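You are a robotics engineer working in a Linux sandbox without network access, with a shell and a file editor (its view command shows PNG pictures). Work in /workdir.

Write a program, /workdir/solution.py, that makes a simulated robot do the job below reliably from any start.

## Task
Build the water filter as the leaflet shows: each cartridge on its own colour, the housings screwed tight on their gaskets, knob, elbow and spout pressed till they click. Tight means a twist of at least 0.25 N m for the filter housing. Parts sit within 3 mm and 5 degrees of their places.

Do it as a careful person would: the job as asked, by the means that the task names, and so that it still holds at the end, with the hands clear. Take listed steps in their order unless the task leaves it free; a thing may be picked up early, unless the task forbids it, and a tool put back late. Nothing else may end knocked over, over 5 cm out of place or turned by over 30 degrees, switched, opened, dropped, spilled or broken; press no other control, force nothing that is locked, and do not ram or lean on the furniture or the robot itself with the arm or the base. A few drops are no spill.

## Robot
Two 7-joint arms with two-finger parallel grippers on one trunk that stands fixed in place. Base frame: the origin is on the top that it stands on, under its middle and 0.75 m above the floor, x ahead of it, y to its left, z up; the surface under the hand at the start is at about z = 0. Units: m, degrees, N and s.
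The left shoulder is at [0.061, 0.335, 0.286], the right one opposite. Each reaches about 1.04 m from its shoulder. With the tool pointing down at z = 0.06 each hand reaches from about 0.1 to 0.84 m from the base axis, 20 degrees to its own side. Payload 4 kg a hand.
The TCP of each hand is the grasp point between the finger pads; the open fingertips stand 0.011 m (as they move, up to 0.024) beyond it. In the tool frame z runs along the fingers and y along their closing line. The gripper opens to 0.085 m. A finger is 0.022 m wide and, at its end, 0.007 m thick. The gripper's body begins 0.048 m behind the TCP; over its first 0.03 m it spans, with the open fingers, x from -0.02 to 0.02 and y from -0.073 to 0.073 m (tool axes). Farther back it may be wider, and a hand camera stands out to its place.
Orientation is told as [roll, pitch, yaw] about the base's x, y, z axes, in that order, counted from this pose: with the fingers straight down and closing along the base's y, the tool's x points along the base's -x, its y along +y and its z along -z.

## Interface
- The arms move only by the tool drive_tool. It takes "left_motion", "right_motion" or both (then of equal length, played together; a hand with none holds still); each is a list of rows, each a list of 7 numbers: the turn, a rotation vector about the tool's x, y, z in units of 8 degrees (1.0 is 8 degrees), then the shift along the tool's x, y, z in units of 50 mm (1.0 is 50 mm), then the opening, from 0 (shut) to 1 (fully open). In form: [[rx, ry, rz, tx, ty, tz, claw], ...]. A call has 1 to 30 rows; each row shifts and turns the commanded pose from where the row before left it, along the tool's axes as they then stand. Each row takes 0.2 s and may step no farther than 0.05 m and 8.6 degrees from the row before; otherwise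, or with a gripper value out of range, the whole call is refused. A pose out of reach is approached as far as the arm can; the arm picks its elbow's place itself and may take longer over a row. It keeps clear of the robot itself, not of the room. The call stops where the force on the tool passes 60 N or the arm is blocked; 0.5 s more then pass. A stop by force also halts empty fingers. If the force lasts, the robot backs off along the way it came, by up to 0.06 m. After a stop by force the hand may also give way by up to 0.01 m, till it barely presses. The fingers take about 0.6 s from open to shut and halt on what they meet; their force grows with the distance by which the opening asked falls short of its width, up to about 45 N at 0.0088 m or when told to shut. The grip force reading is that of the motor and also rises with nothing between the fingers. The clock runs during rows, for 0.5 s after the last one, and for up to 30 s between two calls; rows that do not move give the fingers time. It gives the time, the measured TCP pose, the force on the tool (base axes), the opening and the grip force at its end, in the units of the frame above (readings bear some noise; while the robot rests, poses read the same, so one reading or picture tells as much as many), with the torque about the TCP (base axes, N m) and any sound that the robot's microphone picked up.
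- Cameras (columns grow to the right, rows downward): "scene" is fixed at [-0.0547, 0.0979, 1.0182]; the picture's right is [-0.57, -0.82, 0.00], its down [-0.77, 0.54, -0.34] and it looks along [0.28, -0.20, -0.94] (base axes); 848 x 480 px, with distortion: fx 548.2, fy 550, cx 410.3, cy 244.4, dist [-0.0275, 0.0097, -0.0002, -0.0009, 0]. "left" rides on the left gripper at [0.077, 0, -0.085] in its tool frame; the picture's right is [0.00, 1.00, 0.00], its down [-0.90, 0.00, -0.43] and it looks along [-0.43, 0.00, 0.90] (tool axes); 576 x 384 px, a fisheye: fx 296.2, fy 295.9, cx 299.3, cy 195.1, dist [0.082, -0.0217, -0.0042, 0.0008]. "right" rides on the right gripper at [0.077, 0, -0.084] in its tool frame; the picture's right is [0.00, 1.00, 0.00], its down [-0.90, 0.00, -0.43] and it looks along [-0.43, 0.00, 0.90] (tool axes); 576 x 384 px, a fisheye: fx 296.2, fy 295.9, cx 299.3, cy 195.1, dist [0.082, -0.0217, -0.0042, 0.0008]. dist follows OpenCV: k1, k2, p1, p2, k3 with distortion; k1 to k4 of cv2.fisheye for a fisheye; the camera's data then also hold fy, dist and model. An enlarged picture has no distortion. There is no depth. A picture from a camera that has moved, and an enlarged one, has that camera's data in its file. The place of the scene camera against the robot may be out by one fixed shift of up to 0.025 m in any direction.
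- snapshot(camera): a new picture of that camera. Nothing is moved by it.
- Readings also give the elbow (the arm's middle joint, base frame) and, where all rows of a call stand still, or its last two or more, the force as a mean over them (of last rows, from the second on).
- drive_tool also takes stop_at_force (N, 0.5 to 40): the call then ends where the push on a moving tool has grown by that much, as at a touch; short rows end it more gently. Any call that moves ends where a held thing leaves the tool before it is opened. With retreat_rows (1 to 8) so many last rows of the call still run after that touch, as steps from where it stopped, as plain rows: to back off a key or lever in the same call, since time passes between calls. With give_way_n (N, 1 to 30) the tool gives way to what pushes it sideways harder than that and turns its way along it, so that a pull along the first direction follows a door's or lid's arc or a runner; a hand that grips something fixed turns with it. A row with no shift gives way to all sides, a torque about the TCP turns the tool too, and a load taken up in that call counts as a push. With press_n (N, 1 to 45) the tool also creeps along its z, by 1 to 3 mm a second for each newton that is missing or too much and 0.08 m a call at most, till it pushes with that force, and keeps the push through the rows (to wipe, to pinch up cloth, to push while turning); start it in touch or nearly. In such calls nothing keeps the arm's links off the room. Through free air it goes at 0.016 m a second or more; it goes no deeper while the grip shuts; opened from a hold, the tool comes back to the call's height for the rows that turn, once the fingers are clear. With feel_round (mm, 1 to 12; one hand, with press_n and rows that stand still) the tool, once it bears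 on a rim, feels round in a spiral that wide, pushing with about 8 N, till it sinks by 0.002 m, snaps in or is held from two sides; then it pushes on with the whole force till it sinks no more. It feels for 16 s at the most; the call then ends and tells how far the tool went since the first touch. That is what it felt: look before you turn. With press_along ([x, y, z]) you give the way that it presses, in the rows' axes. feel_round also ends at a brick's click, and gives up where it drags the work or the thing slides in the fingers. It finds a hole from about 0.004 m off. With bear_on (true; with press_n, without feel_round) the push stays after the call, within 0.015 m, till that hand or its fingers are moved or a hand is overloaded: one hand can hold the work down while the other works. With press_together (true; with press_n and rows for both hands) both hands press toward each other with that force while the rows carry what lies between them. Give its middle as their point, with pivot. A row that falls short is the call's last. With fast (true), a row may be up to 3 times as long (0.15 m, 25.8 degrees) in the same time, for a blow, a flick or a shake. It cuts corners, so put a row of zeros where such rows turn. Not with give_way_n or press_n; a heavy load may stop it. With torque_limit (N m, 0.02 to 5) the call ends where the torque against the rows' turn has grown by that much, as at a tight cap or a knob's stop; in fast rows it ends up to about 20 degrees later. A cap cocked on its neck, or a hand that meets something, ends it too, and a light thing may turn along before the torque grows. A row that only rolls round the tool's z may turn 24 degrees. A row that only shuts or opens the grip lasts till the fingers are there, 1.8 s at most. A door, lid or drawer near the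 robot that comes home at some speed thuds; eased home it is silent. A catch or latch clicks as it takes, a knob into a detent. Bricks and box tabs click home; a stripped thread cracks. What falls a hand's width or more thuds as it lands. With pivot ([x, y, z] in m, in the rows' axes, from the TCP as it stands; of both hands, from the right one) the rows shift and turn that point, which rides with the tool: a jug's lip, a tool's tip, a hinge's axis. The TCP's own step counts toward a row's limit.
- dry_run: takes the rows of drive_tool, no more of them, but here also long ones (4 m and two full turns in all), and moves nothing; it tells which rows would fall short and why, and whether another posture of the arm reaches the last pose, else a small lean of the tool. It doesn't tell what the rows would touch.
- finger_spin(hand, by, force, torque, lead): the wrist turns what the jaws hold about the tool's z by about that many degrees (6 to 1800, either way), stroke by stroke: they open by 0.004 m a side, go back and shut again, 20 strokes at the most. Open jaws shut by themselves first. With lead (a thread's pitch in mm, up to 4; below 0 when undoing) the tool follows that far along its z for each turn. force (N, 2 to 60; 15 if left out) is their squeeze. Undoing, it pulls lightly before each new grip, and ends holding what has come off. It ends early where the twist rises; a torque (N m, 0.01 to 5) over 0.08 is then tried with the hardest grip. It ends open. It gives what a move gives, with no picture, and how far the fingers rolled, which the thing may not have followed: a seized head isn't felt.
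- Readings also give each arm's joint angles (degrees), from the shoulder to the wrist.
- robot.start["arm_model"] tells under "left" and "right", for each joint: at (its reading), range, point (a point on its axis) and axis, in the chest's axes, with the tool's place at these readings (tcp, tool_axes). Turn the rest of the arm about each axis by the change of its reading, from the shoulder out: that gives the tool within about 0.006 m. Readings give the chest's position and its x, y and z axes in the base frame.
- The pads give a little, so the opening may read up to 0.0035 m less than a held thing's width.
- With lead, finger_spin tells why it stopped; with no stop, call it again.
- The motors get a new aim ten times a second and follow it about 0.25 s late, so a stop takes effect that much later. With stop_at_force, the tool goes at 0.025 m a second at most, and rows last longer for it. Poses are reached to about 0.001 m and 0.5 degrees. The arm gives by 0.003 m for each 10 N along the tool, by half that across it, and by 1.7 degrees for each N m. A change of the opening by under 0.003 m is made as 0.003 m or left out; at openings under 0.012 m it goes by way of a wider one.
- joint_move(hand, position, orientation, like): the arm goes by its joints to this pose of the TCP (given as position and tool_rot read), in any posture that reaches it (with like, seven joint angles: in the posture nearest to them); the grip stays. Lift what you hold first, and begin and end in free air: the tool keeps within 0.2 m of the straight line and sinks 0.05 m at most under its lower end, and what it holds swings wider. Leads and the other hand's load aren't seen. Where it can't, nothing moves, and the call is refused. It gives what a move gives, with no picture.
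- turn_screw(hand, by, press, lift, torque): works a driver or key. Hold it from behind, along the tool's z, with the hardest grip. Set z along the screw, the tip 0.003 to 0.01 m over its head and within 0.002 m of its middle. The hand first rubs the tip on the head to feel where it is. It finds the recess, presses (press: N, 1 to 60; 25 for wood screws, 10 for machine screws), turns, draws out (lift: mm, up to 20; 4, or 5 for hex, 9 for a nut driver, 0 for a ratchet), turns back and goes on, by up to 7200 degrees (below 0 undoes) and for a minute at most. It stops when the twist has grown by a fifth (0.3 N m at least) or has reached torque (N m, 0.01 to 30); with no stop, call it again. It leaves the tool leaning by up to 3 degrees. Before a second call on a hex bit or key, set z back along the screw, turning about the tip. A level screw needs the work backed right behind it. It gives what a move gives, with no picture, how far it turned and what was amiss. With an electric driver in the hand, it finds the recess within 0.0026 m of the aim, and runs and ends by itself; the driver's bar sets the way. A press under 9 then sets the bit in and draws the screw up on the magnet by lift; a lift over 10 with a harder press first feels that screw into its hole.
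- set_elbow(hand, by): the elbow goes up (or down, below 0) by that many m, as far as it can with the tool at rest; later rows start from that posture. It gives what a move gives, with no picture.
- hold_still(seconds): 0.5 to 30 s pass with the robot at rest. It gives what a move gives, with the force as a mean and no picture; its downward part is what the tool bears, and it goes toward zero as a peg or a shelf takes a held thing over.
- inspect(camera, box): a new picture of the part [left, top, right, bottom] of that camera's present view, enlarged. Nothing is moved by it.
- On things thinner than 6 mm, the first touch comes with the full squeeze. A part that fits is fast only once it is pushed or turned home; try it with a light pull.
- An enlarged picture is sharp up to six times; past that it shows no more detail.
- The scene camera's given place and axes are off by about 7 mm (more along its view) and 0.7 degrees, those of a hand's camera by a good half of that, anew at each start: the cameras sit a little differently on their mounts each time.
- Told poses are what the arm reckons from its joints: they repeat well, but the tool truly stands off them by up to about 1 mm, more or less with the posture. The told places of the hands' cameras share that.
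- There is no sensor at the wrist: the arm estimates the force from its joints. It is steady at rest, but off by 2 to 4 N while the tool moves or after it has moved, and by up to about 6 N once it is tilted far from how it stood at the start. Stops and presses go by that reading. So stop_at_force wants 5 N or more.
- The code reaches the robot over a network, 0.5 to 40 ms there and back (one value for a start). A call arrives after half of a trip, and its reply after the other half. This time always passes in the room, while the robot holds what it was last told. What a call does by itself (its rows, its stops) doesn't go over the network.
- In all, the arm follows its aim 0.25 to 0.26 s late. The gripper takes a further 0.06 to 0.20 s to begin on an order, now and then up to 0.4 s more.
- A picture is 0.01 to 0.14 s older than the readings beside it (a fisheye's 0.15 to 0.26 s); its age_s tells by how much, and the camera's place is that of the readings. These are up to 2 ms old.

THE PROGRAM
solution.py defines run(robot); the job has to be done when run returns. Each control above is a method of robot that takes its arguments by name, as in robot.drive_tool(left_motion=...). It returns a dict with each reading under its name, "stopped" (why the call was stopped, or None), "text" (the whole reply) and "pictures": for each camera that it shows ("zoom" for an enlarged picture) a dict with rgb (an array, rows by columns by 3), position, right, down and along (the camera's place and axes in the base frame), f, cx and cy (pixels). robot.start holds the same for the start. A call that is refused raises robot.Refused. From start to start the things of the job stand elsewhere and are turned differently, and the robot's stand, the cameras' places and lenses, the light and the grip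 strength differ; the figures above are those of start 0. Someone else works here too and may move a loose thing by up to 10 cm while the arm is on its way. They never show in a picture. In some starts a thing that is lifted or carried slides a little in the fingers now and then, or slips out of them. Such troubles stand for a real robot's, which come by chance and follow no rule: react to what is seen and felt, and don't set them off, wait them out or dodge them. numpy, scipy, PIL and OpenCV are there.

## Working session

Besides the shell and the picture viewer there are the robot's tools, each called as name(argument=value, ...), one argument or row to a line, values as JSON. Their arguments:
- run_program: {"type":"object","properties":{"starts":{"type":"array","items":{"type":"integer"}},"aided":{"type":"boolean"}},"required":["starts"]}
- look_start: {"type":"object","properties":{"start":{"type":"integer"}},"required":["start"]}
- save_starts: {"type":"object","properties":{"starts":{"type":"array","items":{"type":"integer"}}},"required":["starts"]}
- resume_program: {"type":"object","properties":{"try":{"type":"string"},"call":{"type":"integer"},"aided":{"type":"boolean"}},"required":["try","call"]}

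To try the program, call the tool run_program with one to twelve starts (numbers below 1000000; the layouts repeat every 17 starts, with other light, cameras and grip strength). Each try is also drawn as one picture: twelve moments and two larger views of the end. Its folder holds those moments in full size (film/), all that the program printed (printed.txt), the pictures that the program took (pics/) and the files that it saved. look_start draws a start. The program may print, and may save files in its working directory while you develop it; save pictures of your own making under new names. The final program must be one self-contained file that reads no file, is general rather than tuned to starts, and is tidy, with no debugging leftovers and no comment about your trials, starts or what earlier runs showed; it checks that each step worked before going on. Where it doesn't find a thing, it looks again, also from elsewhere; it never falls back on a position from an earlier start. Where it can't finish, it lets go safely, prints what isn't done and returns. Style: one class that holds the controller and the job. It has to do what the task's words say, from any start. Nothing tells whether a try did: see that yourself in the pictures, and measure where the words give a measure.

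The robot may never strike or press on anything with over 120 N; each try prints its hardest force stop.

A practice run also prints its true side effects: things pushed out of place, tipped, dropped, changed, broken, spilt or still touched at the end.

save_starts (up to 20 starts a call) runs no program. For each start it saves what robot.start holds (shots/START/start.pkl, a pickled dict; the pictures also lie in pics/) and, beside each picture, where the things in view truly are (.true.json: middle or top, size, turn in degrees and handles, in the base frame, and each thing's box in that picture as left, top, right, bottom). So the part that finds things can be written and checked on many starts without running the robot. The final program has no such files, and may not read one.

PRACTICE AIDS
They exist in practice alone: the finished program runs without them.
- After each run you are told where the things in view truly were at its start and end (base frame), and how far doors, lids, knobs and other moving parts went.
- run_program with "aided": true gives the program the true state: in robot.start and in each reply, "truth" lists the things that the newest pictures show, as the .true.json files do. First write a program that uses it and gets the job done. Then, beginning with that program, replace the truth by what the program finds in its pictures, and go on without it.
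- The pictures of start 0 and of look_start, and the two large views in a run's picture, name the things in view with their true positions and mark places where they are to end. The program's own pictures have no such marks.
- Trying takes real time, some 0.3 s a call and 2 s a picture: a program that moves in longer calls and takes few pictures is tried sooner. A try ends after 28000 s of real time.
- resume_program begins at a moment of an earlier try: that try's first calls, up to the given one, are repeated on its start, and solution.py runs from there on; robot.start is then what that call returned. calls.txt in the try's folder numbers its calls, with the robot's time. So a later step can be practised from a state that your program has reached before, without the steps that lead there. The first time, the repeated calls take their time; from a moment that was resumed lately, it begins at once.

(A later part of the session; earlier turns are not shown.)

```bash
cd /workdir && wc -l src/*.py && sed -n 1,440p src/e_job.py
```

```text
  198 src/a_geom.py
  274 src/b_wire.py
  241 src/c_parts.py
   32 src/d_space.py
  874 src/e_job.py
 1619 total


STEPS = [(ELBOW, INLET), (KNOB, STEM), *((kind, neck) for kind in (GASKET, CARTRIDGE) for neck in NECKS),
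         *((HOUSING, NECKS[index]) for index in (1, 0, 2)), (SPOUT, OUTLET)]
MAX_GOES = 3  # after so many with one grip, the part is put back and taken afresh


class FilterBuilder:
    """The controller and the job. A step that goes wrong raises RuntimeError and is tried afresh."""

    def __init__(self, robot):
        self.robot, self.state = robot, dict(robot.start)
        chest = frame(self.state["chest position"], np.array(self.state["chest axes"]).T)
        self.arms = {hand: arm_layout(self.state["arm_model"][hand], chest) for hand in HANDS}
        self.lenses = {hand: self.state["pictures"][hand] for hand in HANDS}
        self.mounts = {hand: inv(self.tool(hand)) @ camera_pose(self.lenses[hand]) for hand in HANDS}
        self.openings = dict.fromkeys(HANDS, FULL_OPENING)
        self.things = [new_thing(COLUMN, shift(*arm.shoulder[:2])) for arm in self.arms.values()]
        self.ground = surroundings(0.38, -0.15)
        self.base, self.load, self.neck_colours = None, None, None
        self.steps, self.lost, self.failed_poses = list(STEPS), [], []
        self.troubles = RuntimeError, robot.Refused
        self.sounds = ""

    # ------------------------------------------------------------ moving

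    def call(self, control, **arguments):
        self.state.update(getattr(self.robot, control)(**arguments))
        self.sounds += "".join(line for line in self.state["text"].splitlines() if line.startswith("heard"))
        if self.load:
            thing = self.load
            thing.pose = self.tool(thing.hand) @ thing.grip
            if not self.holds(thing.hand, thing.width) or "left the tool" in self.state["text"]:
                self.forget(thing)
                self.release()
                raise RuntimeError("it slipped out of the fingers")

    def tool(self, hand):
        axes = Rotation.from_euler("xyz", self.state[hand + "_tool_rot"], degrees=True).as_matrix()
        return frame(self.state[hand + "_position"], axes) @ DOWN

    def rows(self, hand, rows, **options):
        """Plays rows of six numbers at the present opening, and tells why they were stopped, if they were."""
        motion = [[*map(float, row), self.openings[hand] / FULL_OPENING] for row in rows]
        self.call("drive_tool", **{hand + "_motion": motion}, **options)
        return self.state["stopped"]

    def drive(self, hand, goal, step=0.025, **options):
        """Moves the tool on a straight line."""
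        start = self.tool(hand)
        spin, way = rotation_between(start, goal), goal[:3, 3] - start[:3, 3]
        count = int(np.clip(np.ceil(max(norm(way) / step, norm(spin) / 6)), 1, 30))
        axes = (start @ turn(spin / count, np.arange(count)))[:, :3, :3]
        return self.rows(hand, [[*spin / count / 8, *way @ now / count / 0.05] for now in axes], **options)

    def settle(self, hand, goal, within=0.0007):
        """Goes to a pose that is near and free, and corrects what the arm falls short."""
        for _ in range(3):
            tool = self.tool(hand)
            if distance(tool, goal) < within and norm(rotation_between(tool, goal)) < 800 * within:
                return
            if self.drive(hand, goal):
                raise RuntimeError(self.state["stopped"])
        if distance(self.tool(hand), goal) > within + 0.002:
            self.failed_poses.append(goal)
            raise RuntimeError(f"the {hand} hand falls short")

    def lower(self, hand, goal):
        """Goes down between things, ready to stop at a touch."""
        for _ in range(2):
            if not self.drive(hand, goal, step=0.005, stop_at_force=8):
                return
        if distance(self.tool(hand), goal) > 0.002:
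            self.failed_poses.append(goal)
            raise RuntimeError(f"the {hand} hand met something")

    def rise(self, hand, height):
        self.drive(hand, shift(z=height) @ self.tool(hand), step=0.012)

    def set_fingers(self, hand, opening):
        if opening != self.openings[hand]:
            self.openings[hand] = opening
            self.rows(hand, np.zeros((3, 6)))

    def cross(self, hand, goal):
        """Goes up as far as needed, across by the joints, and down to the goal."""
        arm, start, relief = self.arms[hand], self.tool(hand), self.relief(self.load)
        cloud = hand_cloud(self.state[hand + "_gripper_width"])
        if self.load and self.load.hand == hand:
            cloud = np.vstack([cloud, body(self.load.kind, self.load.grip)[::11]])

        def free(route, heights, lenient):
            """Whether the route keeps above the heights; if lenient, whether it does so as well as its ends do."""
            points = apply(arm_forward(arm, np.linspace(route[:-1], route[1:], 60))[2], cloud)
            low = (points[..., 2] < np.maximum(heights[cells(points)], TRAY_RIM + MARGINS[-1])).sum(-1)
            return low.max() <= lenient * max(low[0, 0], low[-1, -1])

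        swivels = posture(arm, np.array([start, goal]))[1]
        ways = sorted(product(np.arange(0.06, 0.52, 0.02), (0, 0.45, 0.3)), key=lambda way: way[0] + 0.13 * any(way[1:]))
        choices = [(*way, heights, False) for heights in relief[:1:-1] for way in ways]
        choices += [(*way, heights, True) for heights in relief[-2:0:-1] for way in ways if way[0] > 0.27]
        self.failed_poses.append(goal)  # until it is reached
        for level, reach, *limits in choices:
            (first, last), room = arm_inverse(arm, raised(np.array([start, goal]), level), swivels)
            route = [first, tuck(arm, (first + last) / 2, reach, level), last] if reach else [first, last]
            if room[1] > -5 and (room[0] > -10 or level < start[2, 3]) and free(route, *limits):
                if distance(self.tool(hand), raised(start, level)) > 0.003 and self.drive(hand, raised(start, level)):
                    raise RuntimeError(self.state["stopped"])
                route[0] = np.array(self.state[hand + "_joint angles"])
                if free(route, *limits):
                    break
        else:
            raise RuntimeError(f"there is no free way for the {hand} hand")
        for first, last in zip(route, route[1:]):
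            self.swing(hand, first, last)
        self.settle(hand, goal, 0.005)
        self.failed_poses.pop()

    def swing(self, hand, first, last):
        """Goes from one posture to another; by halves, if the move is far, strays from its line or is refused."""
        poses = arm_forward(self.arms[hand], np.linspace(first, last, 30))[2]
        path, span = poses[:, :3, 3], abs(last - first).max()
        bow, sag = abs(path - np.linspace(path[0], path[-1], 30)).max(), path[[0, -1], 2].min() - path[:, 2].min()
        if bow < 0.12 and sag < 0.03 and span < 120:
            angles = Rotation.from_matrix((poses[-1] @ DOWN)[:3, :3]).as_euler("xyz", degrees=True)
            with suppress(self.robot.Refused):
                self.call("joint_move", hand=hand, position=path[-1].tolist(), orientation=angles.tolist(),
                          like=last.tolist())
                if self.state["stopped"]:
                    raise RuntimeError(self.state["stopped"])
                return
            if span < 15:
                return self.settle(hand, poses[-1], 0.02)
        self.swing(hand, first, (first + last) / 2)
        self.swing(hand, (first + last) / 2, last)

    def park(self, hand):
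        if distance(self.tool(hand), RESTS[hand]) > 0.02:
            self.cross(hand, RESTS[hand])

    def travel(self, hand, goal):
        self.park(HANDS[hand == "left"])
        self.cross(hand, goal)

    # ------------------------------------------------------------ planning

    def relief(self, handled=None, at=None):
        """Height maps of all but the handled thing, grown by each margin. A socket or holder at a pose is left out."""
        heights, holder = self.ground.copy(), at is not None and self.holder_at(at)
        for thing in self.things:
            if thing is not handled and thing is not holder:
                points = body(thing.kind, thing.pose)
                if at is not None and (thing is self.base or thing.seat is not None):
                    points = points[norm(points[:, :2] - at[:2, 3], axis=1) > 0.026]
                np.maximum.at(heights, cells(points), points[:, 2])
        discs = (cv2.getStructuringElement(cv2.MORPH_ELLIPSE, (2 * round(size / CELL) + 1,) * 2) for size in MARGINS)
        return [cv2.dilate(heights, disc) + margin for disc, margin in zip(discs, MARGINS)]

    def holder_at(self, pose):
        return next((thing for thing in self.loose(HOLDER) if distance(thing.pose, pose) < 0.01 and lean(pose) < 9), None)

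    def strain(self, hand, tools, width, relief):
        """What it costs to come down on these tool poses; infinite if they are out of reach or blocked."""
        shape, tools = tools.shape[:-2], tools.reshape(-1, 4, 4)
        arm, other, tilt = self.arms[hand], HANDS[hand == "left"], 180 - lean(tools)
        line = np.linspace(*np.broadcast_arrays(arm.shoulder, [tools[:, :3, 3], apply(tools, -arm.links[2] * Z)]), 12)
        apart = np.min([norm((line[:, end] - place)[..., :2], axis=-1).min(0) - gap for end, place, gap in (
            (0, self.arms[other].shoulder, 0.15), (0, RESTS[other][:3, 3], 0.2), (1, MAST, 0.09))], axis=0)
        cost = np.maximum(1 - apart / 0.08, 0) + (tilt / 40) ** 2 + 4 * abs(tools[:, 2, 1])
        cost[(apart < 0) | (tilt > 80) | (abs(tools[:, 2, 1]) > 0.55)] = np.inf
        cost[np.isfinite(cost)] += posture(arm, tools[np.isfinite(cost)])[0]
        for failed in self.failed_poses:
            alike = (tools[:, :3, :3] * failed[:3, :3]).sum((1, 2)) > 2.9
            cost += 3 * (alike & (norm(tools[:, :2, 3] - failed[:2, 3], axis=1) < 0.02))
        usable = np.isfinite(cost)
        points = apply(tools[usable], hand_cloud(width))
        under, lowest = cells(points), points[..., 2].min(-1)
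        for heights, penalty in zip(relief, PENALTIES):
            cost[usable] += np.where((points[..., 2] < heights[under]).any(-1), penalty, 0)
        cost[usable] += np.where(lowest < -0.0015, np.inf, 150 * np.maximum(TRAY_RIM + 0.001 - lowest, 0))
        return cost.reshape(shape)

    def cheapest(self, costs):
        """The hand and the other indices of the least cost."""
        if np.isinf(np.min(costs)):
            raise RuntimeError("neither hand can get at it")
        hand, *indices = np.unravel_index(np.argmin(costs), np.shape(costs))
        return HANDS[hand], *indices

    def grasp_costs(self, thing, pose):
        """The strain of a thing's grasps at this pose, by hand, style and spin."""
        kind, relief = thing.kind, self.relief(thing, pose)
        costs = np.zeros((2, *kind.grasps.shape[:2])) + kind.drawbacks[:, None]
        for index, width in product(range(2), set(kind.widths)):
            styles = kind.widths == width
            costs[index, styles] += self.strain(HANDS[index], pose @ kind.grasps[styles], width, relief)
        if kind is GASKET:  # one that hangs on something is taken by its high side
            heights = (pose @ kind.grasps @ shift(z=fingertip(0)))[..., 2, 3]
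            costs += 800 * np.maximum(heights.max() - heights - 0.002, 0)
        return costs

    def plan(self, thing, goal, spots=()):
        """The cheapest grasp that takes a thing to the goal, if given, and by way of one of the spots, if given."""
        kind, take, heights = thing.kind, self.grasp_costs(thing, thing.pose), self.relief(thing)[2]
        put = None if goal is None else self.grasp_costs(thing, goal).min(-1, keepdims=True)
        ways = [(take + (np.inf if goal is None else put), None)]
        for rest in kind.rests[kind.propped:]:
            bother = 1 if lean(rest) == 0 else 2.5 if lean(thing.pose) > 45 else 9
            if min(costs.min() for costs, _ in ways) > 5 + bother:
                for pose in rest_poses(kind, [rest], np.reshape(spots, (-1, 3)), np.inf):
                    if heights[cells(body(kind, pose))].max() < 0:
                        there = self.grasp_costs(thing, pose).min(-1, keepdims=True)
                        onward = 0 if goal is None else (there + put).min()
                        ways.append((take + there + onward + bother, pose))
        costs, stop = min(ways, key=lambda way: way[0].min())
        hand, style, spin = np.unravel_index(costs.argmin(), costs.shape)
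        return Record(cost=costs.min(), thing=thing, stop=stop, hand=HANDS[hand], width=kind.widths[style],
                      grasp=kind.grasps[style, spin])

    def blockers(self, plan, goal, spots=()):
        """The neighbours that make a plan dear, the nearest first."""
        here, things, found = middle(plan.thing.kind, plan.thing.pose), self.things, []
        for other in sorted(self.loose(*PARTS), key=lambda other: norm(middle(other.kind, other.pose) - here))[1:]:
            if norm(middle(other.kind, other.pose) - here) < 0.13:
                self.things = [thing for thing in things if thing is not other]
                found += [other] * bool(self.plan(plan.thing, goal, spots).cost <= plan.cost - 5)
        self.things = things
        return found

    def choose(self, things, goal):
        """A plan for one of the things: straight to the goal, with a regrasp, or first moving a neighbour away."""
        plan = min((self.plan(thing, goal) for thing in things), key=lambda plan: plan.cost)
        if plan.cost > 8 and (plan.cost > 15 or lean(plan.thing.pose) > 45 or self.blockers(plan, goal)):
            spots = self.bare_spots()
            plan = min((self.plan(thing, goal, spots) for thing in things), key=lambda plan: plan.cost)
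            far = [spot for spot in spots if norm(spot - middle(plan.thing.kind, plan.thing.pose)) > 0.15]
            for other in self.blockers(plan, goal, spots) if plan.cost > 8 else ():
                clearing = self.plan(other, None, far)
                if clearing.cost < plan.cost + 2:
                    return clearing
        if np.isinf(plan.cost):
            raise RuntimeError("there is no way to bring it to its seat")
        return plan

    # ------------------------------------------------------------ looking

    def look(self, hand, centre, radius):
        """An enlarged picture of a ball round the centre, veiled by the hand's own fingers."""
        self.call("hold_still", seconds=0.5)
        tool, lens = self.tool(hand), self.lenses[hand]
        local = apply(inv(tool @ self.mounts[hand]), centre)
        angle = np.arccos(local[2] / norm(local))
        at = (lens["cx"], lens["cy"]) + lens["f"] * (angle + lens["dist"][0] * angle ** 3) * local[:2] / norm(local[:2])
        size = int(np.clip(2.1 * lens["f"] * radius / norm(local), 96, 340))
        corner = np.clip(at - size / 2, 0, np.array(lens["rgb"].shape[1::-1]) - size).astype(int)
        picture = self.robot.inspect(camera=hand, box=[*corner.tolist(), *(corner + size).tolist()])["pictures"]["zoom"]
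        view = make_view(picture, tool @ self.mounts[hand])
        view.tool = tool
        hide_behind(view, tool, gripper_pieces(self.state[hand + "_gripper_width"]))
        return view

    def veiled(self, view, subject=None):
        """The view, also veiled by all known things but its subject."""
        view = Record(**{**vars(view), "veil": view.veil.copy()})
        for thing in self.things:
            if thing is not subject:
                hide_behind(view, thing.pose, thing.kind.pieces)
        return view

    def overlook(self, hand, spot, bearing=0, away=0.44, subject=None):
        """A picture from over a spot, with the camera turned by a bearing if it can be; None if it can't get there."""
        aside = np.array([0, 25, -25, 50, -50, 90, -90])[:, None]
        tools = turn(Z, heading(spot - self.arms[hand].shoulder) + 180 + bearing + aside) @ turn(
            Y, np.array([11, 0, 25, -12, 40])) @ DOWN
        tools[..., :3, 3] = spot - apply(tools, self.mounts[hand][:3, 3] + away * np.array([-0.29, 0, 0.957]))
        cost = self.strain(hand, tools, FULL_OPENING, self.relief(self.load)) + abs(aside) / 25 + np.arange(5) / 4
        ball = (middle(subject.kind, subject.pose), subject.kind.radius + 0.025) if subject else (spot, 0.48 * away)
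        with suppress(*self.troubles):
            if cost.min() < PENALTIES[1]:
                self.travel(hand, tools.reshape(-1, 4, 4)[cost.argmin()])
                if not self.load:
                    self.set_fingers(hand, FULL_OPENING)
                return self.look(hand, *ball)
        return None

    def missing(self, kind):
        return kind.count - sum(thing.kind is kind for thing in self.things)

    def loose(self, *kinds):
        return [thing for kind in kinds for thing in self.things if thing.kind is kind and thing.seat is None]

    def bare_spots(self):
        """A few places where the pictures show nothing but table or tray."""
        spots, heights = [], self.relief()[-1]
        for station in STATIONS:
            view = self.overlook(nearer_hand(station), station)
            if view:
                places = lattice((0.14, -0.62, 0), (0.5, 0.3, 0), 0.01)
                room = sample(bare_room(view), pixels(view, places)[None])[0] * view.camera[2, 3] / view.f
                for place in places[np.argsort(-room)[:np.sum(room > 0.06)]]:
                    if heights[cells(place)] < 0 and all(norm(place - spot) > 0.1 for spot in spots):
                        spots.append(place)
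            if len(spots) > 3:
                break
        return spots

    def sightings(self, views, kind, rests):
        """Where the newest view seems to show a part, resting in one of these ways or in its socket; the best first."""
        places = lattice((-0.08, -0.85, TRAY_FLOOR), (0.64, 0.55, TRAY_FLOOR), kind.step)
        places = places[in_picture(views[-1], places) & (self.ground[cells(places)] < 0.06)]
        places[(abs(apply(inv(self.base.pose), places)[:, :2]) < (0.14, 0.065)).all(1), 2] = DECK
        places[:, 2] += self.base.pose[2, 3]
        shown = [self.veiled(view) for view in views]
        found = [entry for rest in rests for entry in search(shown, kind, rest_poses(kind, [rest], places, kind.step))
                 if not clashes(kind, entry[1], self.things)]
        if self.lost and kind is self.steps[0][0]:
            found += search(shown, kind, self.base.pose @ self.steps[0][1] @ lifts(kind))[:1]
        return [pose for score, pose in sorted(found, key=lambda entry: -entry[0]) if score > kind.sure]

    def note(self, kind, pose, view):
        thing = new_thing(kind, pose)
        thing.colour = colour_at(view, apply(pose, np.outer(np.linspace(0.01, 0.06, 9), Z)))
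        self.things.append(thing)
        return thing

    def detect(self, views):
        """Notes the parts that show in the newest view as they are laid out."""
        for kind in PARTS:
            for rest in kind.rests[:kind.usual]:
                for pose in self.sightings(views, kind, [rest]) if self.missing(kind) else ():
                    if self.missing(kind) and not clashes(kind, pose, self.loose(kind)):
                        self.note(kind, pose, views[-1])

    def recover(self, views, doubts):
        """Forgets the parts that are gone from their places in the newest view, and looks there for fallen ones.

        A place is passed over where a part was supposed, and not found, as many times as doubts.
        """
        for thing in self.loose(*PARTS):
            shown = [self.veiled(views[-1], thing)]
            in_sight = match(shown, thing.kind.wires, thing.pose, 0, lambda view, points: 1)[0] > 0.9
            if in_sight and likeness(shown, thing.kind, thing.pose) < 0.12:
                self.forget(thing)
        for kind in filter(self.missing, PARTS):
            for pose in self.sightings(views, kind, kind.rests)[:5]:
                errors = sum(thing.kind is kind and distance(thing.pose, pose) < 0.012 for thing in self.lost)
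                if self.missing(kind) and errors < doubts and not clashes(kind, pose, self.loose(kind)):
                    self.locate(self.note(kind, pose, views[-1]), views[-1])

    def locate(self, thing, view):
        """Measures a fallen thing from two sides, as it may lean on something."""
        kind, centre = thing.kind, middle(thing.kind, thing.pose)
        views = (self.overlook(nearer_hand(centre), centre + aside * Y, 0, 0.27, thing) for aside in (0.07, -0.07))
        views = [self.veiled(near, thing) for near in views if near] or [self.veiled(view, thing)]
        ray = view.camera[:3, 3] - centre
        nearer = shift(*np.outer(np.arange(-0.008, 0.025, 0.002), ray / ray[2]).T) @ thing.pose
        score, pose = best_fit(views, outline(kind, thing.pose), [(thing.pose, (0.003, 0.003, 0.003, 2, 2, 5)),
                                                                  (nearer, (0.004, 0.004, 0.003, 25, 25, 10))])
        if score and likeness(views, kind, pose) > 0.8 * kind.sure:
            thing.pose = pose
        else:
            self.forget(thing)

    def survey(self):
        """Looks for all missing parts, beginning where the last one was lost."""
        stations = STATIONS
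        if self.lost:
            near = middle(self.lost[-1].kind, self.lost[-1].pose) * (1, 1, 0)
            stations = [near, *STATIONS[np.argsort(norm(STATIONS - near, axis=1))]]
        for doubts, bearing in enumerate((0, 70, -70), 2):
            views = []
            for spot in stations:
                view = any(map(self.missing, PARTS)) and self.overlook(nearer_hand(spot), spot, bearing)
                if view:
                    views.append(view)
                    if self.lost or bearing:
                        self.recover(views, doubts)
                    else:
                        self.detect(views)
        if any(map(self.missing, PARTS)):
            raise RuntimeError("not found: " + ", ".join(kind.name for kind in PARTS if self.missing(kind)))

    def find_base(self, hand=None):
        """Looks for the base, with whatever is on it, and returns the view that shows it, if there is one."""
        near = self.base.pose[:3, 3] * (1, 1, 0) if self.base else STATIONS[4]
        hand = hand or (HANDS[self.load.hand == "left"] if self.load else nearer_hand(near))
        kind = self.base.kind if self.base else BASE
        fitted = [placed(thing.seat, thing.kind.wires) for thing in self.things if thing.seat is not None]
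        kind = Record(**{**vars(kind), "wires": np.vstack([kind.wires, *fitted])})
        for spot in near + [(0, 0, 0), (0, -0.12, 0), (0, 0.14, 0), (0.08, 0, 0), (0, 0.3, 0)]:
            view = self.overlook(hand, spot)
            if view and self.base and self.follow(self.base, view, 0.02):
                return view
            places = spot + lattice((-0.16, -0.16, 0), (0.16, 0.16, 0), kind.step)
            for score, pose in search([view], kind, rest_poses(kind, kind.rests, places, kind.step))[:1] if view else ():
                if score > kind.sure:
                    if not self.base:
                        self.base = new_thing(BASE, pose)
                        self.things.append(self.base)
                    self.move_base(pose)
                    return view
        return None

    def move_base(self, pose):
        self.base.pose = pose
        for thing in self.things:
            if thing.seat is not None:
                thing.pose = pose @ thing.seat

    def calibrate(self, hand):
        """Finds how the hand's camera really sits, from its own fingers and from views all round the base."""
        self.set_fingers(hand, FULL_OPENING)
        sights = [(self.look(hand, apply(self.tool(hand), pad[:, :3].mean(0)), 0.026), pad) for pad in FINGERS]
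        for view, _ in sights:
            view.veil[3:-3, 3:-3] = 9
        tools = self.tool(hand) @ shift(*lattice([-0.012] * 3, [0.012] * 3, 0.001).T)
        seen = tools[sum(match([view], pad[::2], tools, 0.0012) for view, pad in sights).argmax()]
        self.mounts[hand] = mount = inv(seen) @ self.tool(hand) @ self.mounts[hand]
        views = [self.find_base(hand)]
        if not views[0]:
            raise RuntimeError("the base isn't found")
        self.ground = surroundings(body(BASE, self.base.pose)[:, 0].max() + 0.012, self.base.pose[1, 3])
        views += filter(None, (self.overlook(hand, middle(BASE, self.base.pose), way, 0.34) for way in (110, -110)))

        def place(unknowns):
            to_camera, base = inv(moved(mount, unknowns[:6])), moved(self.base.pose, unknowns[6:12])
            return 2 * [to_camera] + [to_camera @ inv(shift(*error) @ view.tool) @ base
                                      for view, error in zip(views, unknowns[12:].reshape(-1, 3))]

        sigma = [*[0.003] * 3, *[0.008] * 3, 0.005, 0.005, 0.0007, 0.002, 0.002, 0.02, *[0.0003] * 3 * len(views)]
        spans = np.geomspace([0.001] * 2 + [0.008] * len(views), [0.0004] * 2 + [0.0007] * len(views), 11)
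        unknowns = adjust(sights + [(view, BASE.wires) for view in views], place, sigma, spans)
        self.mounts[hand] = moved(mount, unknowns[:6])
        self.move_base(moved(self.base.pose, unknowns[6:12]))
        for view in views:
            view.camera = view.tool @ self.mounts[hand]
        if min((match([view], BASE.wires, self.base.pose, 0.002)[0] for view in views[1:]), default=0) < 0.3:
            raise RuntimeError(f"the {hand} camera's views of the base don't agree")
        self.neck_colours = [colour_at(views[-1], placed(self.base.pose @ neck, ring(0.031, 0.01))[:, :3])
                             for neck in NECKS]
```

```bash
cd /workdir && sed -n 440,900p src/e_job.py
```

```text
                             for neck in NECKS]

    def follow(self, thing, view, reach=0.01, spin=10):
        """Measures a resting thing afresh, and tells whether it shows within reach of where it was."""
        kind, wires = thing.kind, outline(thing.kind, thing.pose)
        spin = 1 if kind.round and lean(thing.pose) < 30 else spin
        guesses = [(thing.pose, (0.001, 0.001, 0.0003, 0.1, 0.1, 0.5))] * (thing is self.base) + [
            (thing.pose, (reach, reach, *play(kind, thing.pose), spin))]
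        wires = wires[in_picture(view, apply(thing.pose, wires[:, :3]))]
        score, pose = best_fit([self.veiled(view, thing)], wires, guesses)
        if score:
            thing.pose = pose
            self.move_base(self.base.pose)
        return score > 0

    def follow_load(self, view):
        """Measures how the held thing sits in the fingers; it may have slid or swung between them."""
        thing, view = self.load, self.veiled(view, self.load)
        view.camera, points = self.mounts[thing.hand], np.vstack(thing.kind.pieces)
        pinch = points[norm(apply(thing.grip, points) - (fingertip(thing.width) - 0.008) * Z, axis=1).argmin()]
        sunk = shift(*np.outer(np.arange(-0.002, 0.021, 0.002), -view.tool[2, :3]).T) @ thing.grip
        if thing.kind is SPOUT and abs(thing.grip[1, 1]) > 0.5:  # with its gooseneck aside, it may also have rolled
            sunk = sunk[:, None] @ turn(Z, np.arange(-12, 13, 3))
        if thing.kind is GASKET:
            guesses = [(thing.grip, (0.001, 0.0005, 0.0002, 4, 1.5, 2)), (thing.grip, (0.01, 0.0005, 0.0002, 18, 18, 2))]
        else:
            guesses = [(thing.grip, (0.0005, 0.0005, 0.0005, 0.5, 1, 0.5)), (sunk, (0.001, 0.0005, 0.002, 1, 18, 1)),
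                       (sunk, (0.008, 0.0005, 0.004, 1, 18, 1))]
        score, grip = best_fit([view], outline(thing.kind), guesses, pinch)
        if score:
            thing.grip, thing.pose = grip, view.tool @ grip
        return score > 0

    def forget(self, thing):
        self.things = [other for other in self.things if other is not thing]
        self.lost.append(thing)

    def examine(self, thing, hand, seat):
        """Looks at the base and at a part that was let go over a seat: in its socket, or else somewhere near."""
        kind = thing.kind
        view = self.look(hand, middle(kind, thing.pose), 0.07 + 0.3 * kind.top)
        self.follow(self.base, view, 0.018)
        homes = self.base.pose @ seat @ lifts(kind)
        if kind is GASKET:
            astray = homes[3:], (0.005, 0.005, 0.002, 26, 26, 4)
        else:
            poses = shift(z=-self.offset(thing, seat)[2, 3]) @ lifts(kind) @ thing.pose
            astray = poses[:, None] @ turn(Z, np.arange(-30, 31, 3) * (not kind.round)), (0.002, 0.002, 0.002, 3, 3, 4)
        guesses = (homes, (0.0005, 0.0005, 0.002, 2, 2, 4)), astray
        score, pose = best_fit([self.veiled(view, thing)], kind.wires, guesses)
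        if not score:
            self.forget(thing)
            raise RuntimeError(f"the {kind.name} doesn't show on its seat")
        thing.pose = pose

    # ------------------------------------------------------------ handling

    def holds(self, hand, width):
        return -0.004 < self.state[hand + "_gripper_width"] - width < 0.003

    def straddle(self, thing, hand, grasp, width):
        """Brings the open fingers down round a thing, looking at it before and after."""
        kind, near = thing.kind, grasp @ shift(z=-thing.kind.standoff)
        top = body(kind, thing.pose)[:, 2].max()
        lift = shift(z=max(top + 0.015 - apply(thing.pose @ near, hand_cloud(width))[:, 2].min(), 0))

        def check(*leeway):
            if not self.follow(thing, self.look(hand, middle(kind, thing.pose), kind.radius + 0.02), *leeway):
                self.forget(thing)
                raise RuntimeError(f"the {kind.name} isn't where it was")

        self.travel(hand, lift @ thing.pose @ near)
        self.set_fingers(hand, width + kind.room)
        check(0.012, 10)
        self.settle(hand, lift @ thing.pose @ near)
        if kind.standoff:
            self.lower(hand, thing.pose @ near)
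        try:
            self.lower(hand, thing.pose @ grasp)
            check(0.004, 1)
            self.settle(hand, thing.pose @ grasp)
        except RuntimeError:
            self.back_off(hand, kind)
            raise

    def back_off(self, hand, kind):
        if kind.standoff:
            self.drive(hand, self.tool(hand) @ shift(z=-kind.standoff), step=0.007)

    def pick(self, plan):
        thing, hand, kind = plan.thing, plan.hand, plan.thing.kind
        self.straddle(thing, hand, plan.grasp, plan.width)
        if kind is GASKET:  # the fingertips go down to what it lies on
            self.drive(hand, shift(z=-0.002) @ self.tool(hand), step=0.001, stop_at_force=6)
        self.set_fingers(hand, kind.squeeze)
        if not self.holds(hand, plan.width):
            self.failed_poses.append(self.tool(hand))
            self.set_fingers(hand, plan.width + kind.room)
            self.back_off(hand, kind)
            self.forget(thing)
            raise RuntimeError("the fingers missed it")
        grip = inv(self.tool(hand)) @ thing.pose
        off = apply(grip, plan.grasp[:3, 3])
        thing.grip = shift(y=-off[1], z=-off[2] - 0.0006 if kind is GASKET else 0) @ grip
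        thing.hand, thing.width, thing.origin, self.load = hand, plan.width, thing.pose, thing
        thing.goes = 0 if plan.stop is None else MAX_GOES
        if kind.stem and lean(thing.pose) < 9 and thing.pose[2, 3] < 0.01:
            self.draw_out()
        else:
            self.lift(0.03)

    def lift(self, height):
        if self.drive(self.load.hand, shift(z=height) @ self.tool(self.load.hand), step=0.005, stop_at_force=20):
            self.release()
            raise RuntimeError("it doesn't come up")

    def draw_out(self):
        """Stands the held part up in its holder and lifts it out. If the stem jams, the holder comes along."""
        thing, hand = self.load, self.load.hand
        waist = shift(*apply(thing.pose, 0.008 * Z)) @ turn(Z, heading(thing.pose[:, 0]))
        thing.origin = waist @ shift(z=-0.008)
        if not self.holder_at(thing.origin):
            self.things.append(new_thing(HOLDER, thing.origin))
        for tilt in (0, 1.5, -1.5, 0.5):
            tool = waist @ turn(X, tilt) @ shift(z=-0.008) @ inv(thing.grip)
            self.lower(hand, tool)
            self.lift(0.045)
            if self.follow(self.holder_at(thing.origin), self.look(hand, waist[:3, 3], 0.04), 0.006):
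                return

    def release(self):
        thing, self.load = self.load, None
        self.set_fingers(thing.hand, thing.width + thing.kind.room)
        self.back_off(thing.hand, thing.kind)

    def best_spin(self, goal):
        """How the held thing, if it is round, is best turned about its axis to be put at a pose."""
        thing = self.load
        spins = turn(Z, np.arange(0, 360, 5) if thing.kind.round else np.zeros(1))
        cost = self.strain(thing.hand, goal @ spins @ inv(thing.grip), thing.width, self.relief(thing, goal))
        if not np.isfinite(cost.min()):
            raise RuntimeError(f"the {thing.kind.name} can't be put there as it is held")
        return spins[cost.argmin()]

    def set_down(self, pose):
        """Puts the held thing down on the table or a tray, or back into its holder."""
        thing, hand, holder = self.load, self.load.hand, self.holder_at(pose)
        self.travel(hand, shift(z=0.04) @ pose @ inv(thing.grip))
        view = self.look(hand, middle(thing.kind, thing.pose) - 0.015 * Z, thing.kind.radius + 0.035)
        self.follow_load(view)
        if holder and self.follow(holder, view):
            pose = frame(holder.pose[:3, 3], pose[:3, :3])
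        self.settle(hand, shift(z=0.025) @ pose @ inv(thing.grip))
        self.drive(hand, shift(z=-0.002) @ pose @ inv(thing.grip), step=0.001, stop_at_force=6)
        if holder and thing.pose[2, 3] > pose[2, 3] + 0.008:
            self.feel(hand)
        if thing.pose[2, 3] > pose[2, 3] + 0.008:
            self.rise(hand, 0.02)
            raise RuntimeError(f"the {thing.kind.name} can't be put down there")
        self.release()
        if holder:
            thing.pose = pose @ thing.kind.rests[0]

    def feel(self, hand):
        """Feels round for the hole whose rim the held part stands on, and tells whether it sank."""
        down = -self.tool(hand)[2, :3]
        return "sank" in (self.rows(hand, np.zeros((2, 6)), press_n=10, feel_round=4, press_along=down.tolist()) or "")

    def offset(self, thing, seat):
        """A thing's pose as seen from a seat."""
        return inv(self.base.pose @ seat) @ thing.pose

    def insert(self, seat):
        """Lines the held part up over its seat, lets it in and, if it snaps, presses it home."""
        thing, hand, kind = self.load, self.load.hand, self.load.kind
        spin = self.best_spin(self.base.pose @ seat @ shift(z=kind.mouth if kind is GASKET else kind.home))

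        def tool_at(height):
            return self.base.pose @ seat @ shift(z=height) @ spin @ inv(thing.grip)

        self.travel(hand, tool_at(kind.hover))
        for height, radius in ((kind.hover, 0.11), (kind.mouth + 0.007, 0.07)):
            if height < kind.hover:
                self.lower(hand, tool_at(height))
            centre = apply(self.base.pose @ seat, (DECK + middle(kind, thing.pose)[2]) / 2 * Z)
            view = self.look(hand, centre, radius + 0.3 * kind.top)
            if not self.follow_load(view):
                raise RuntimeError(f"the {kind.name} doesn't show in the hand")
            due = not thing.goes and in_picture(view, apply(self.base.pose @ seat, DECK * Z))
            if not self.follow(self.base, view) and due:
                self.find_base()
                raise RuntimeError("the base didn't show where it was")
            self.settle(hand, tool_at(height))
        if kind is GASKET:
            self.hook(hand, self.base.pose @ seat @ shift(z=RIM), tool_at(RIM))
        else:
            self.let_in(seat, tool_at)
        self.release()
        self.rise(hand, 0.03 + kind.standoff)
        self.examine(thing, hand, seat)

    def let_in(self, seat, tool_at):
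        """Lowers the held part into its socket, feeling for that if it stops on the rim."""
        thing, hand, kind = self.load, self.load.hand, self.load.kind
        bottom = THREAD_START if kind is HOUSING else kind.home

        def outside():
            return self.offset(thing, seat)[2, 3] > (kind.mouth + bottom) / 2

        self.sounds = ""
        self.drive(hand, tool_at(bottom - 0.001), step=0.001, stop_at_force=7)
        sank = outside() and self.feel(hand)
        if kind.snaps and (sank or not outside()):
            thing.fast = self.press(hand, tool_at(bottom - 0.004)[2, 3]) == "clicked"
        if outside() and not thing.fast and not (kind is HOUSING and sank):
            self.rise(hand, 0.025)
            raise RuntimeError(f"the {kind.name} doesn't go in")

    def hook(self, hand, rim, level):
        """Dips the gasket's far side behind a neck's rim and draws it up to the neck, so that it can drop over it.

        At the tool pose level the gasket would lie right on the rim.
        """
        near = rim @ turn(Z, heading((inv(rim) @ level)[:3, 3])) @ shift(x=0.024)
        for along, height in ((-0.0012, 0.0035), (-0.0012, 0.0015), (0.001, 0.001), (0.001, -0.001)):
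            self.drive(hand, near @ shift(x=along, z=height) @ turn(Y, -4.5) @ inv(near) @ level, step=0.002)

    def press(self, hand, floor):
        """Pushes straight down, harder and harder, takes the push off again, and tells what ended it."""
        def outcome():
            if "snap" in self.sounds or "click" in self.sounds:
                return "clicked"
            return "firm" if push() > 48 else "low" if self.tool(hand)[2, 3] < floor else None

        def push():
            return self.state[hand + "_contact_force"][2]

        for _ in range(25):
            if outcome() or self.drive(hand, shift(z=-0.0018) @ self.tool(hand), step=0.001):
                break
        ending = outcome()
        for _ in range(4):
            if push() > 7:
                self.rise(hand, push() / 3500)
        return ending

    def push_home(self, thing, seat):
        """Presses on a part's top with the shut fingertips."""
        kind = thing.kind
        tips = shift(z=kind.top) @ turn(Z, ROUND) @ turn(Y, np.array([[0], [-12], [12]])) @ DOWN @ shift(z=-fingertip(0))
        relief = self.relief(thing, thing.pose)
        hand, style, spin = self.cheapest([self.strain(hand, thing.pose @ tips, 0, relief) for hand in HANDS])
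        tip = tips[style, spin]
        self.travel(hand, shift(z=0.02) @ thing.pose @ tip)
        self.set_fingers(hand, 0)
        self.examine(thing, hand, seat)
        self.settle(hand, shift(z=0.008) @ thing.pose @ tip)
        self.sounds = ""
        self.drive(hand, shift(z=-0.003) @ thing.pose @ tip, step=0.001, stop_at_force=7)
        thing.fast |= self.press(hand, self.tool(hand)[2, 3] - 0.02) in ("clicked", "firm")
        self.rise(hand, 0.03)
        self.set_fingers(hand, 0.05)
        self.examine(thing, hand, seat)

    def swivel(self, thing, seat):
        """Takes hold of a part in its socket, and turns it to point the right way."""
        kind = thing.kind
        hand, style, spin = self.cheapest(self.grasp_costs(thing, thing.pose))
        self.straddle(thing, hand, kind.grasps[style, spin], kind.widths[style])
        self.set_fingers(hand, kind.squeeze)
        grip, righted = inv(self.tool(hand)) @ thing.pose, thing.pose @ turn(Z, -self.askew(thing, seat))
        self.drive(hand, righted @ inv(grip), step=0.002, torque_limit=0.4)
        thing.pose = self.tool(hand) @ grip
        self.set_fingers(hand, kind.widths[style] + kind.room)
        self.back_off(hand, kind)
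        self.rise(hand, 0.03 + kind.standoff)
        self.examine(thing, hand, seat)

    def strip_down(self, thing, seat):
        """Pushes a gasket that is stuck on a neck down to the deck, with a fingertip on either side of the neck."""
        opening = 0.051
        tips = turn(Z, ROUND) @ DOWN @ shift(z=-fingertip(opening))

        def tools_at(height):
            return shift(*0.004 * thing.pose[:2, 2]) @ self.base.pose @ seat @ shift(z=height) @ tips

        relief = self.relief(thing, self.base.pose @ seat)
        hand, spin = self.cheapest([self.strain(hand, tools_at(DECK + 0.013), opening, relief) + (hand != thing.hand)
                                    + 15 * abs(tools_at(0)[:, :3, 0] @ thing.pose[:3, 2]) for hand in HANDS])
        self.travel(hand, tools_at(RIM + 0.02)[spin])
        self.set_fingers(hand, opening)
        self.examine(thing, hand, seat)
        self.settle(hand, tools_at(RIM + 0.007)[spin])
        self.drive(hand, tools_at(DECK + 0.003)[spin], step=0.002, stop_at_force=10)
        self.rise(hand, 0.04)
        self.examine(thing, hand, seat)

    def screw(self, thing, seat, sense):
        """Turns a housing from above, stroke by stroke: down till it is tight, or (sense -1) a full turn back."""
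        thing.pose = frame(thing.pose[:3, 3], self.base.pose[:3, :3])
        relief, width = self.relief(thing, thing.pose), HOUSING.widths[0]
        grips = grasps(width, [0.074], [0], ROUND)[0].poses
        sweeps = thing.pose @ grips[:, None] @ turn(Z, sense * np.linspace(0, STROKE, 7))
        costs = [self.strain(hand, sweeps, width, relief) + (arm_inverse(self.arms[hand], sweeps)[0][..., 6] / 50) ** 2
                 + (hand != thing.hand) / 2 for hand in HANDS]  # far from its middle, the wrist rolls less truly
        hand, first = self.cheapest(np.max(costs, axis=2))
        self.straddle(thing, hand, grips[first], width)
        start, thing.fast = self.tool(hand), False
        for _ in range(16 if sense > 0 else 3):
            self.call("finger_spin", hand=hand, by=sense * STROKE, force=30, lead=sense * 1000 * PITCH,
                      torque=TIGHT if sense > 0 else 2 * TIGHT)
            if self.state["stopped"]:
                thing.fast = sense > 0 and "torque asked for" in self.state["stopped"]
                break
            height = max(self.tool(hand)[2, 3] - start[2, 3], HOUSING.home - THREAD_START - 0.001)
            self.drive(hand, shift(z=height) @ start)
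        self.rows(hand, np.zeros((3, 6)))
        self.rise(hand, 0.03)
        self.examine(thing, hand, seat)

    # ------------------------------------------------------------ the job

    def entered(self, thing, seat):
        """Whether a part is in its socket, if perhaps not all the way."""
        pose, kind = self.offset(thing, seat), thing.kind
        return norm(pose[:2, 3]) < 0.005 and pose[2, 3] < kind.mouth - 0.001 and lean(pose) < 12 + 18 * (kind is GASKET)

    def askew(self, thing, seat):
        return 0 if thing.kind.round else heading(self.offset(thing, seat)[:, 0])

    def seated(self, thing, seat):
        pose, kind = self.offset(thing, seat), thing.kind
        return (norm(pose[:2, 3]) < (0.005 if thing.fast else 0.003) and abs(pose[2, 3] - kind.home) < 0.003
                and lean(pose) < 4.5 and abs(self.askew(thing, seat)) < 4
                and (thing.fast or not (kind.snaps or kind is HOUSING)))

    def candidates(self, kind, seat):
        """The loose parts that may go on a seat: for a cartridge, the one whose colour matches the neck's."""
        loose = self.loose(kind)
        if kind is not CARTRIDGE:
            return [thing for thing in loose if norm(self.offset(thing, seat)[:2, 3]) < 0.04] or loose
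        first = [neck is seat for neck in NECKS].index(True)
        return min(permutations(loose), key=lambda order: sum(
            norm(thing.colour - colour) for thing, colour in zip(order, self.neck_colours[first:])))[:1]

    def attempt(self, kind, seat, troubled):
        """One go at fitting a part, from whatever state the goes before left, of which so many were troubled."""
        if self.load and self.load.goes >= MAX_GOES:
            self.set_down(self.load.origin)
        if not self.load:
            if troubled:
                self.find_base()
            self.survey()
        begun = self.entered if kind.snaps or kind is HOUSING or kind is GASKET and troubled % 2 == 0 else self.seated
        thing = self.load or next((thing for thing in self.candidates(kind, seat) if begun(thing, seat)), None)
        if not thing:
            goal = self.base.pose @ seat @ shift(z=kind.mouth if kind is GASKET else kind.home)
            plan = self.choose(self.candidates(kind, seat), goal)
            thing = plan.thing
            self.pick(plan)
            if plan.stop is not None:
                self.set_down(plan.stop @ self.best_spin(plan.stop))
                return False
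        if self.load:
            self.insert(seat)
        if self.entered(thing, seat) and not self.seated(thing, seat):
            if kind is HOUSING:
                if thing.fast and self.offset(thing, seat)[2, 3] > kind.home + 0.003:  # it binds before it is down
                    self.screw(thing, seat, -1)
                self.screw(thing, seat, 1)
            elif kind is GASKET:
                self.strip_down(thing, seat)
            elif abs(self.askew(thing, seat)) >= 4:
                self.swivel(thing, seat)
            elif kind.snaps:
                self.push_home(thing, seat)
        if not self.seated(thing, seat):
            raise RuntimeError(f"the {kind.name} doesn't sit right")
        thing.seat = inv(self.base.pose) @ thing.pose
        wires = self.base.kind.wires
        if kind is not GASKET:
            covered = norm(wires[:, :2] - seat[:2, 3], axis=1) < (0.026 if kind is HOUSING else 0.02)
            self.base.kind = Record(**{**vars(BASE), "wires": wires[~covered], "contrasts": [], "sure": 0.3})
        return True

    def install(self, kind, seat):
        troubled = 0
        for _ in range(16):
            try:
                if self.attempt(kind, seat, troubled):
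                    return
            except self.troubles as trouble:
                print(f"{kind.name}: {trouble}")
                troubled += 1
                if self.load:
                    self.load.goes += 1
        raise RuntimeError(f"the {kind.name} couldn't be fitted")

    def prepare(self, hand):
        for _ in range(3):
            try:
                self.park(HANDS[hand == "left"])
                return self.calibrate(hand)
            except self.troubles as trouble:
                print(f"{hand} camera: {trouble}")
        raise RuntimeError(f"the {hand} camera couldn't be set up")

    def withdraw(self):
        """Puts back what is still held, or else puts it down where it is, and takes both hands clear."""
        with suppress(*self.troubles):
            if self.load:
                self.set_down(self.load.origin)
        with suppress(*self.troubles):
            if self.load:
                down = shift(z=-body(self.load.kind, self.load.pose)[:, 2].min())
                self.drive(self.load.hand, down @ self.tool(self.load.hand), step=0.005, stop_at_force=8)
                self.release()
        for hand in HANDS:
            with suppress(*self.troubles):
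                self.park(hand)

    def build(self):
        try:
            for hand in HANDS:
                self.prepare(hand)
            while self.steps:
                self.install(*self.steps[0])
                self.steps.pop(0)
        except RuntimeError as trouble:
            print(f"Stopped, as {trouble}. Not done:", ", ".join(kind.name for kind, _ in self.steps))
        self.withdraw()


def run(robot):
    FilterBuilder(robot).build()
```

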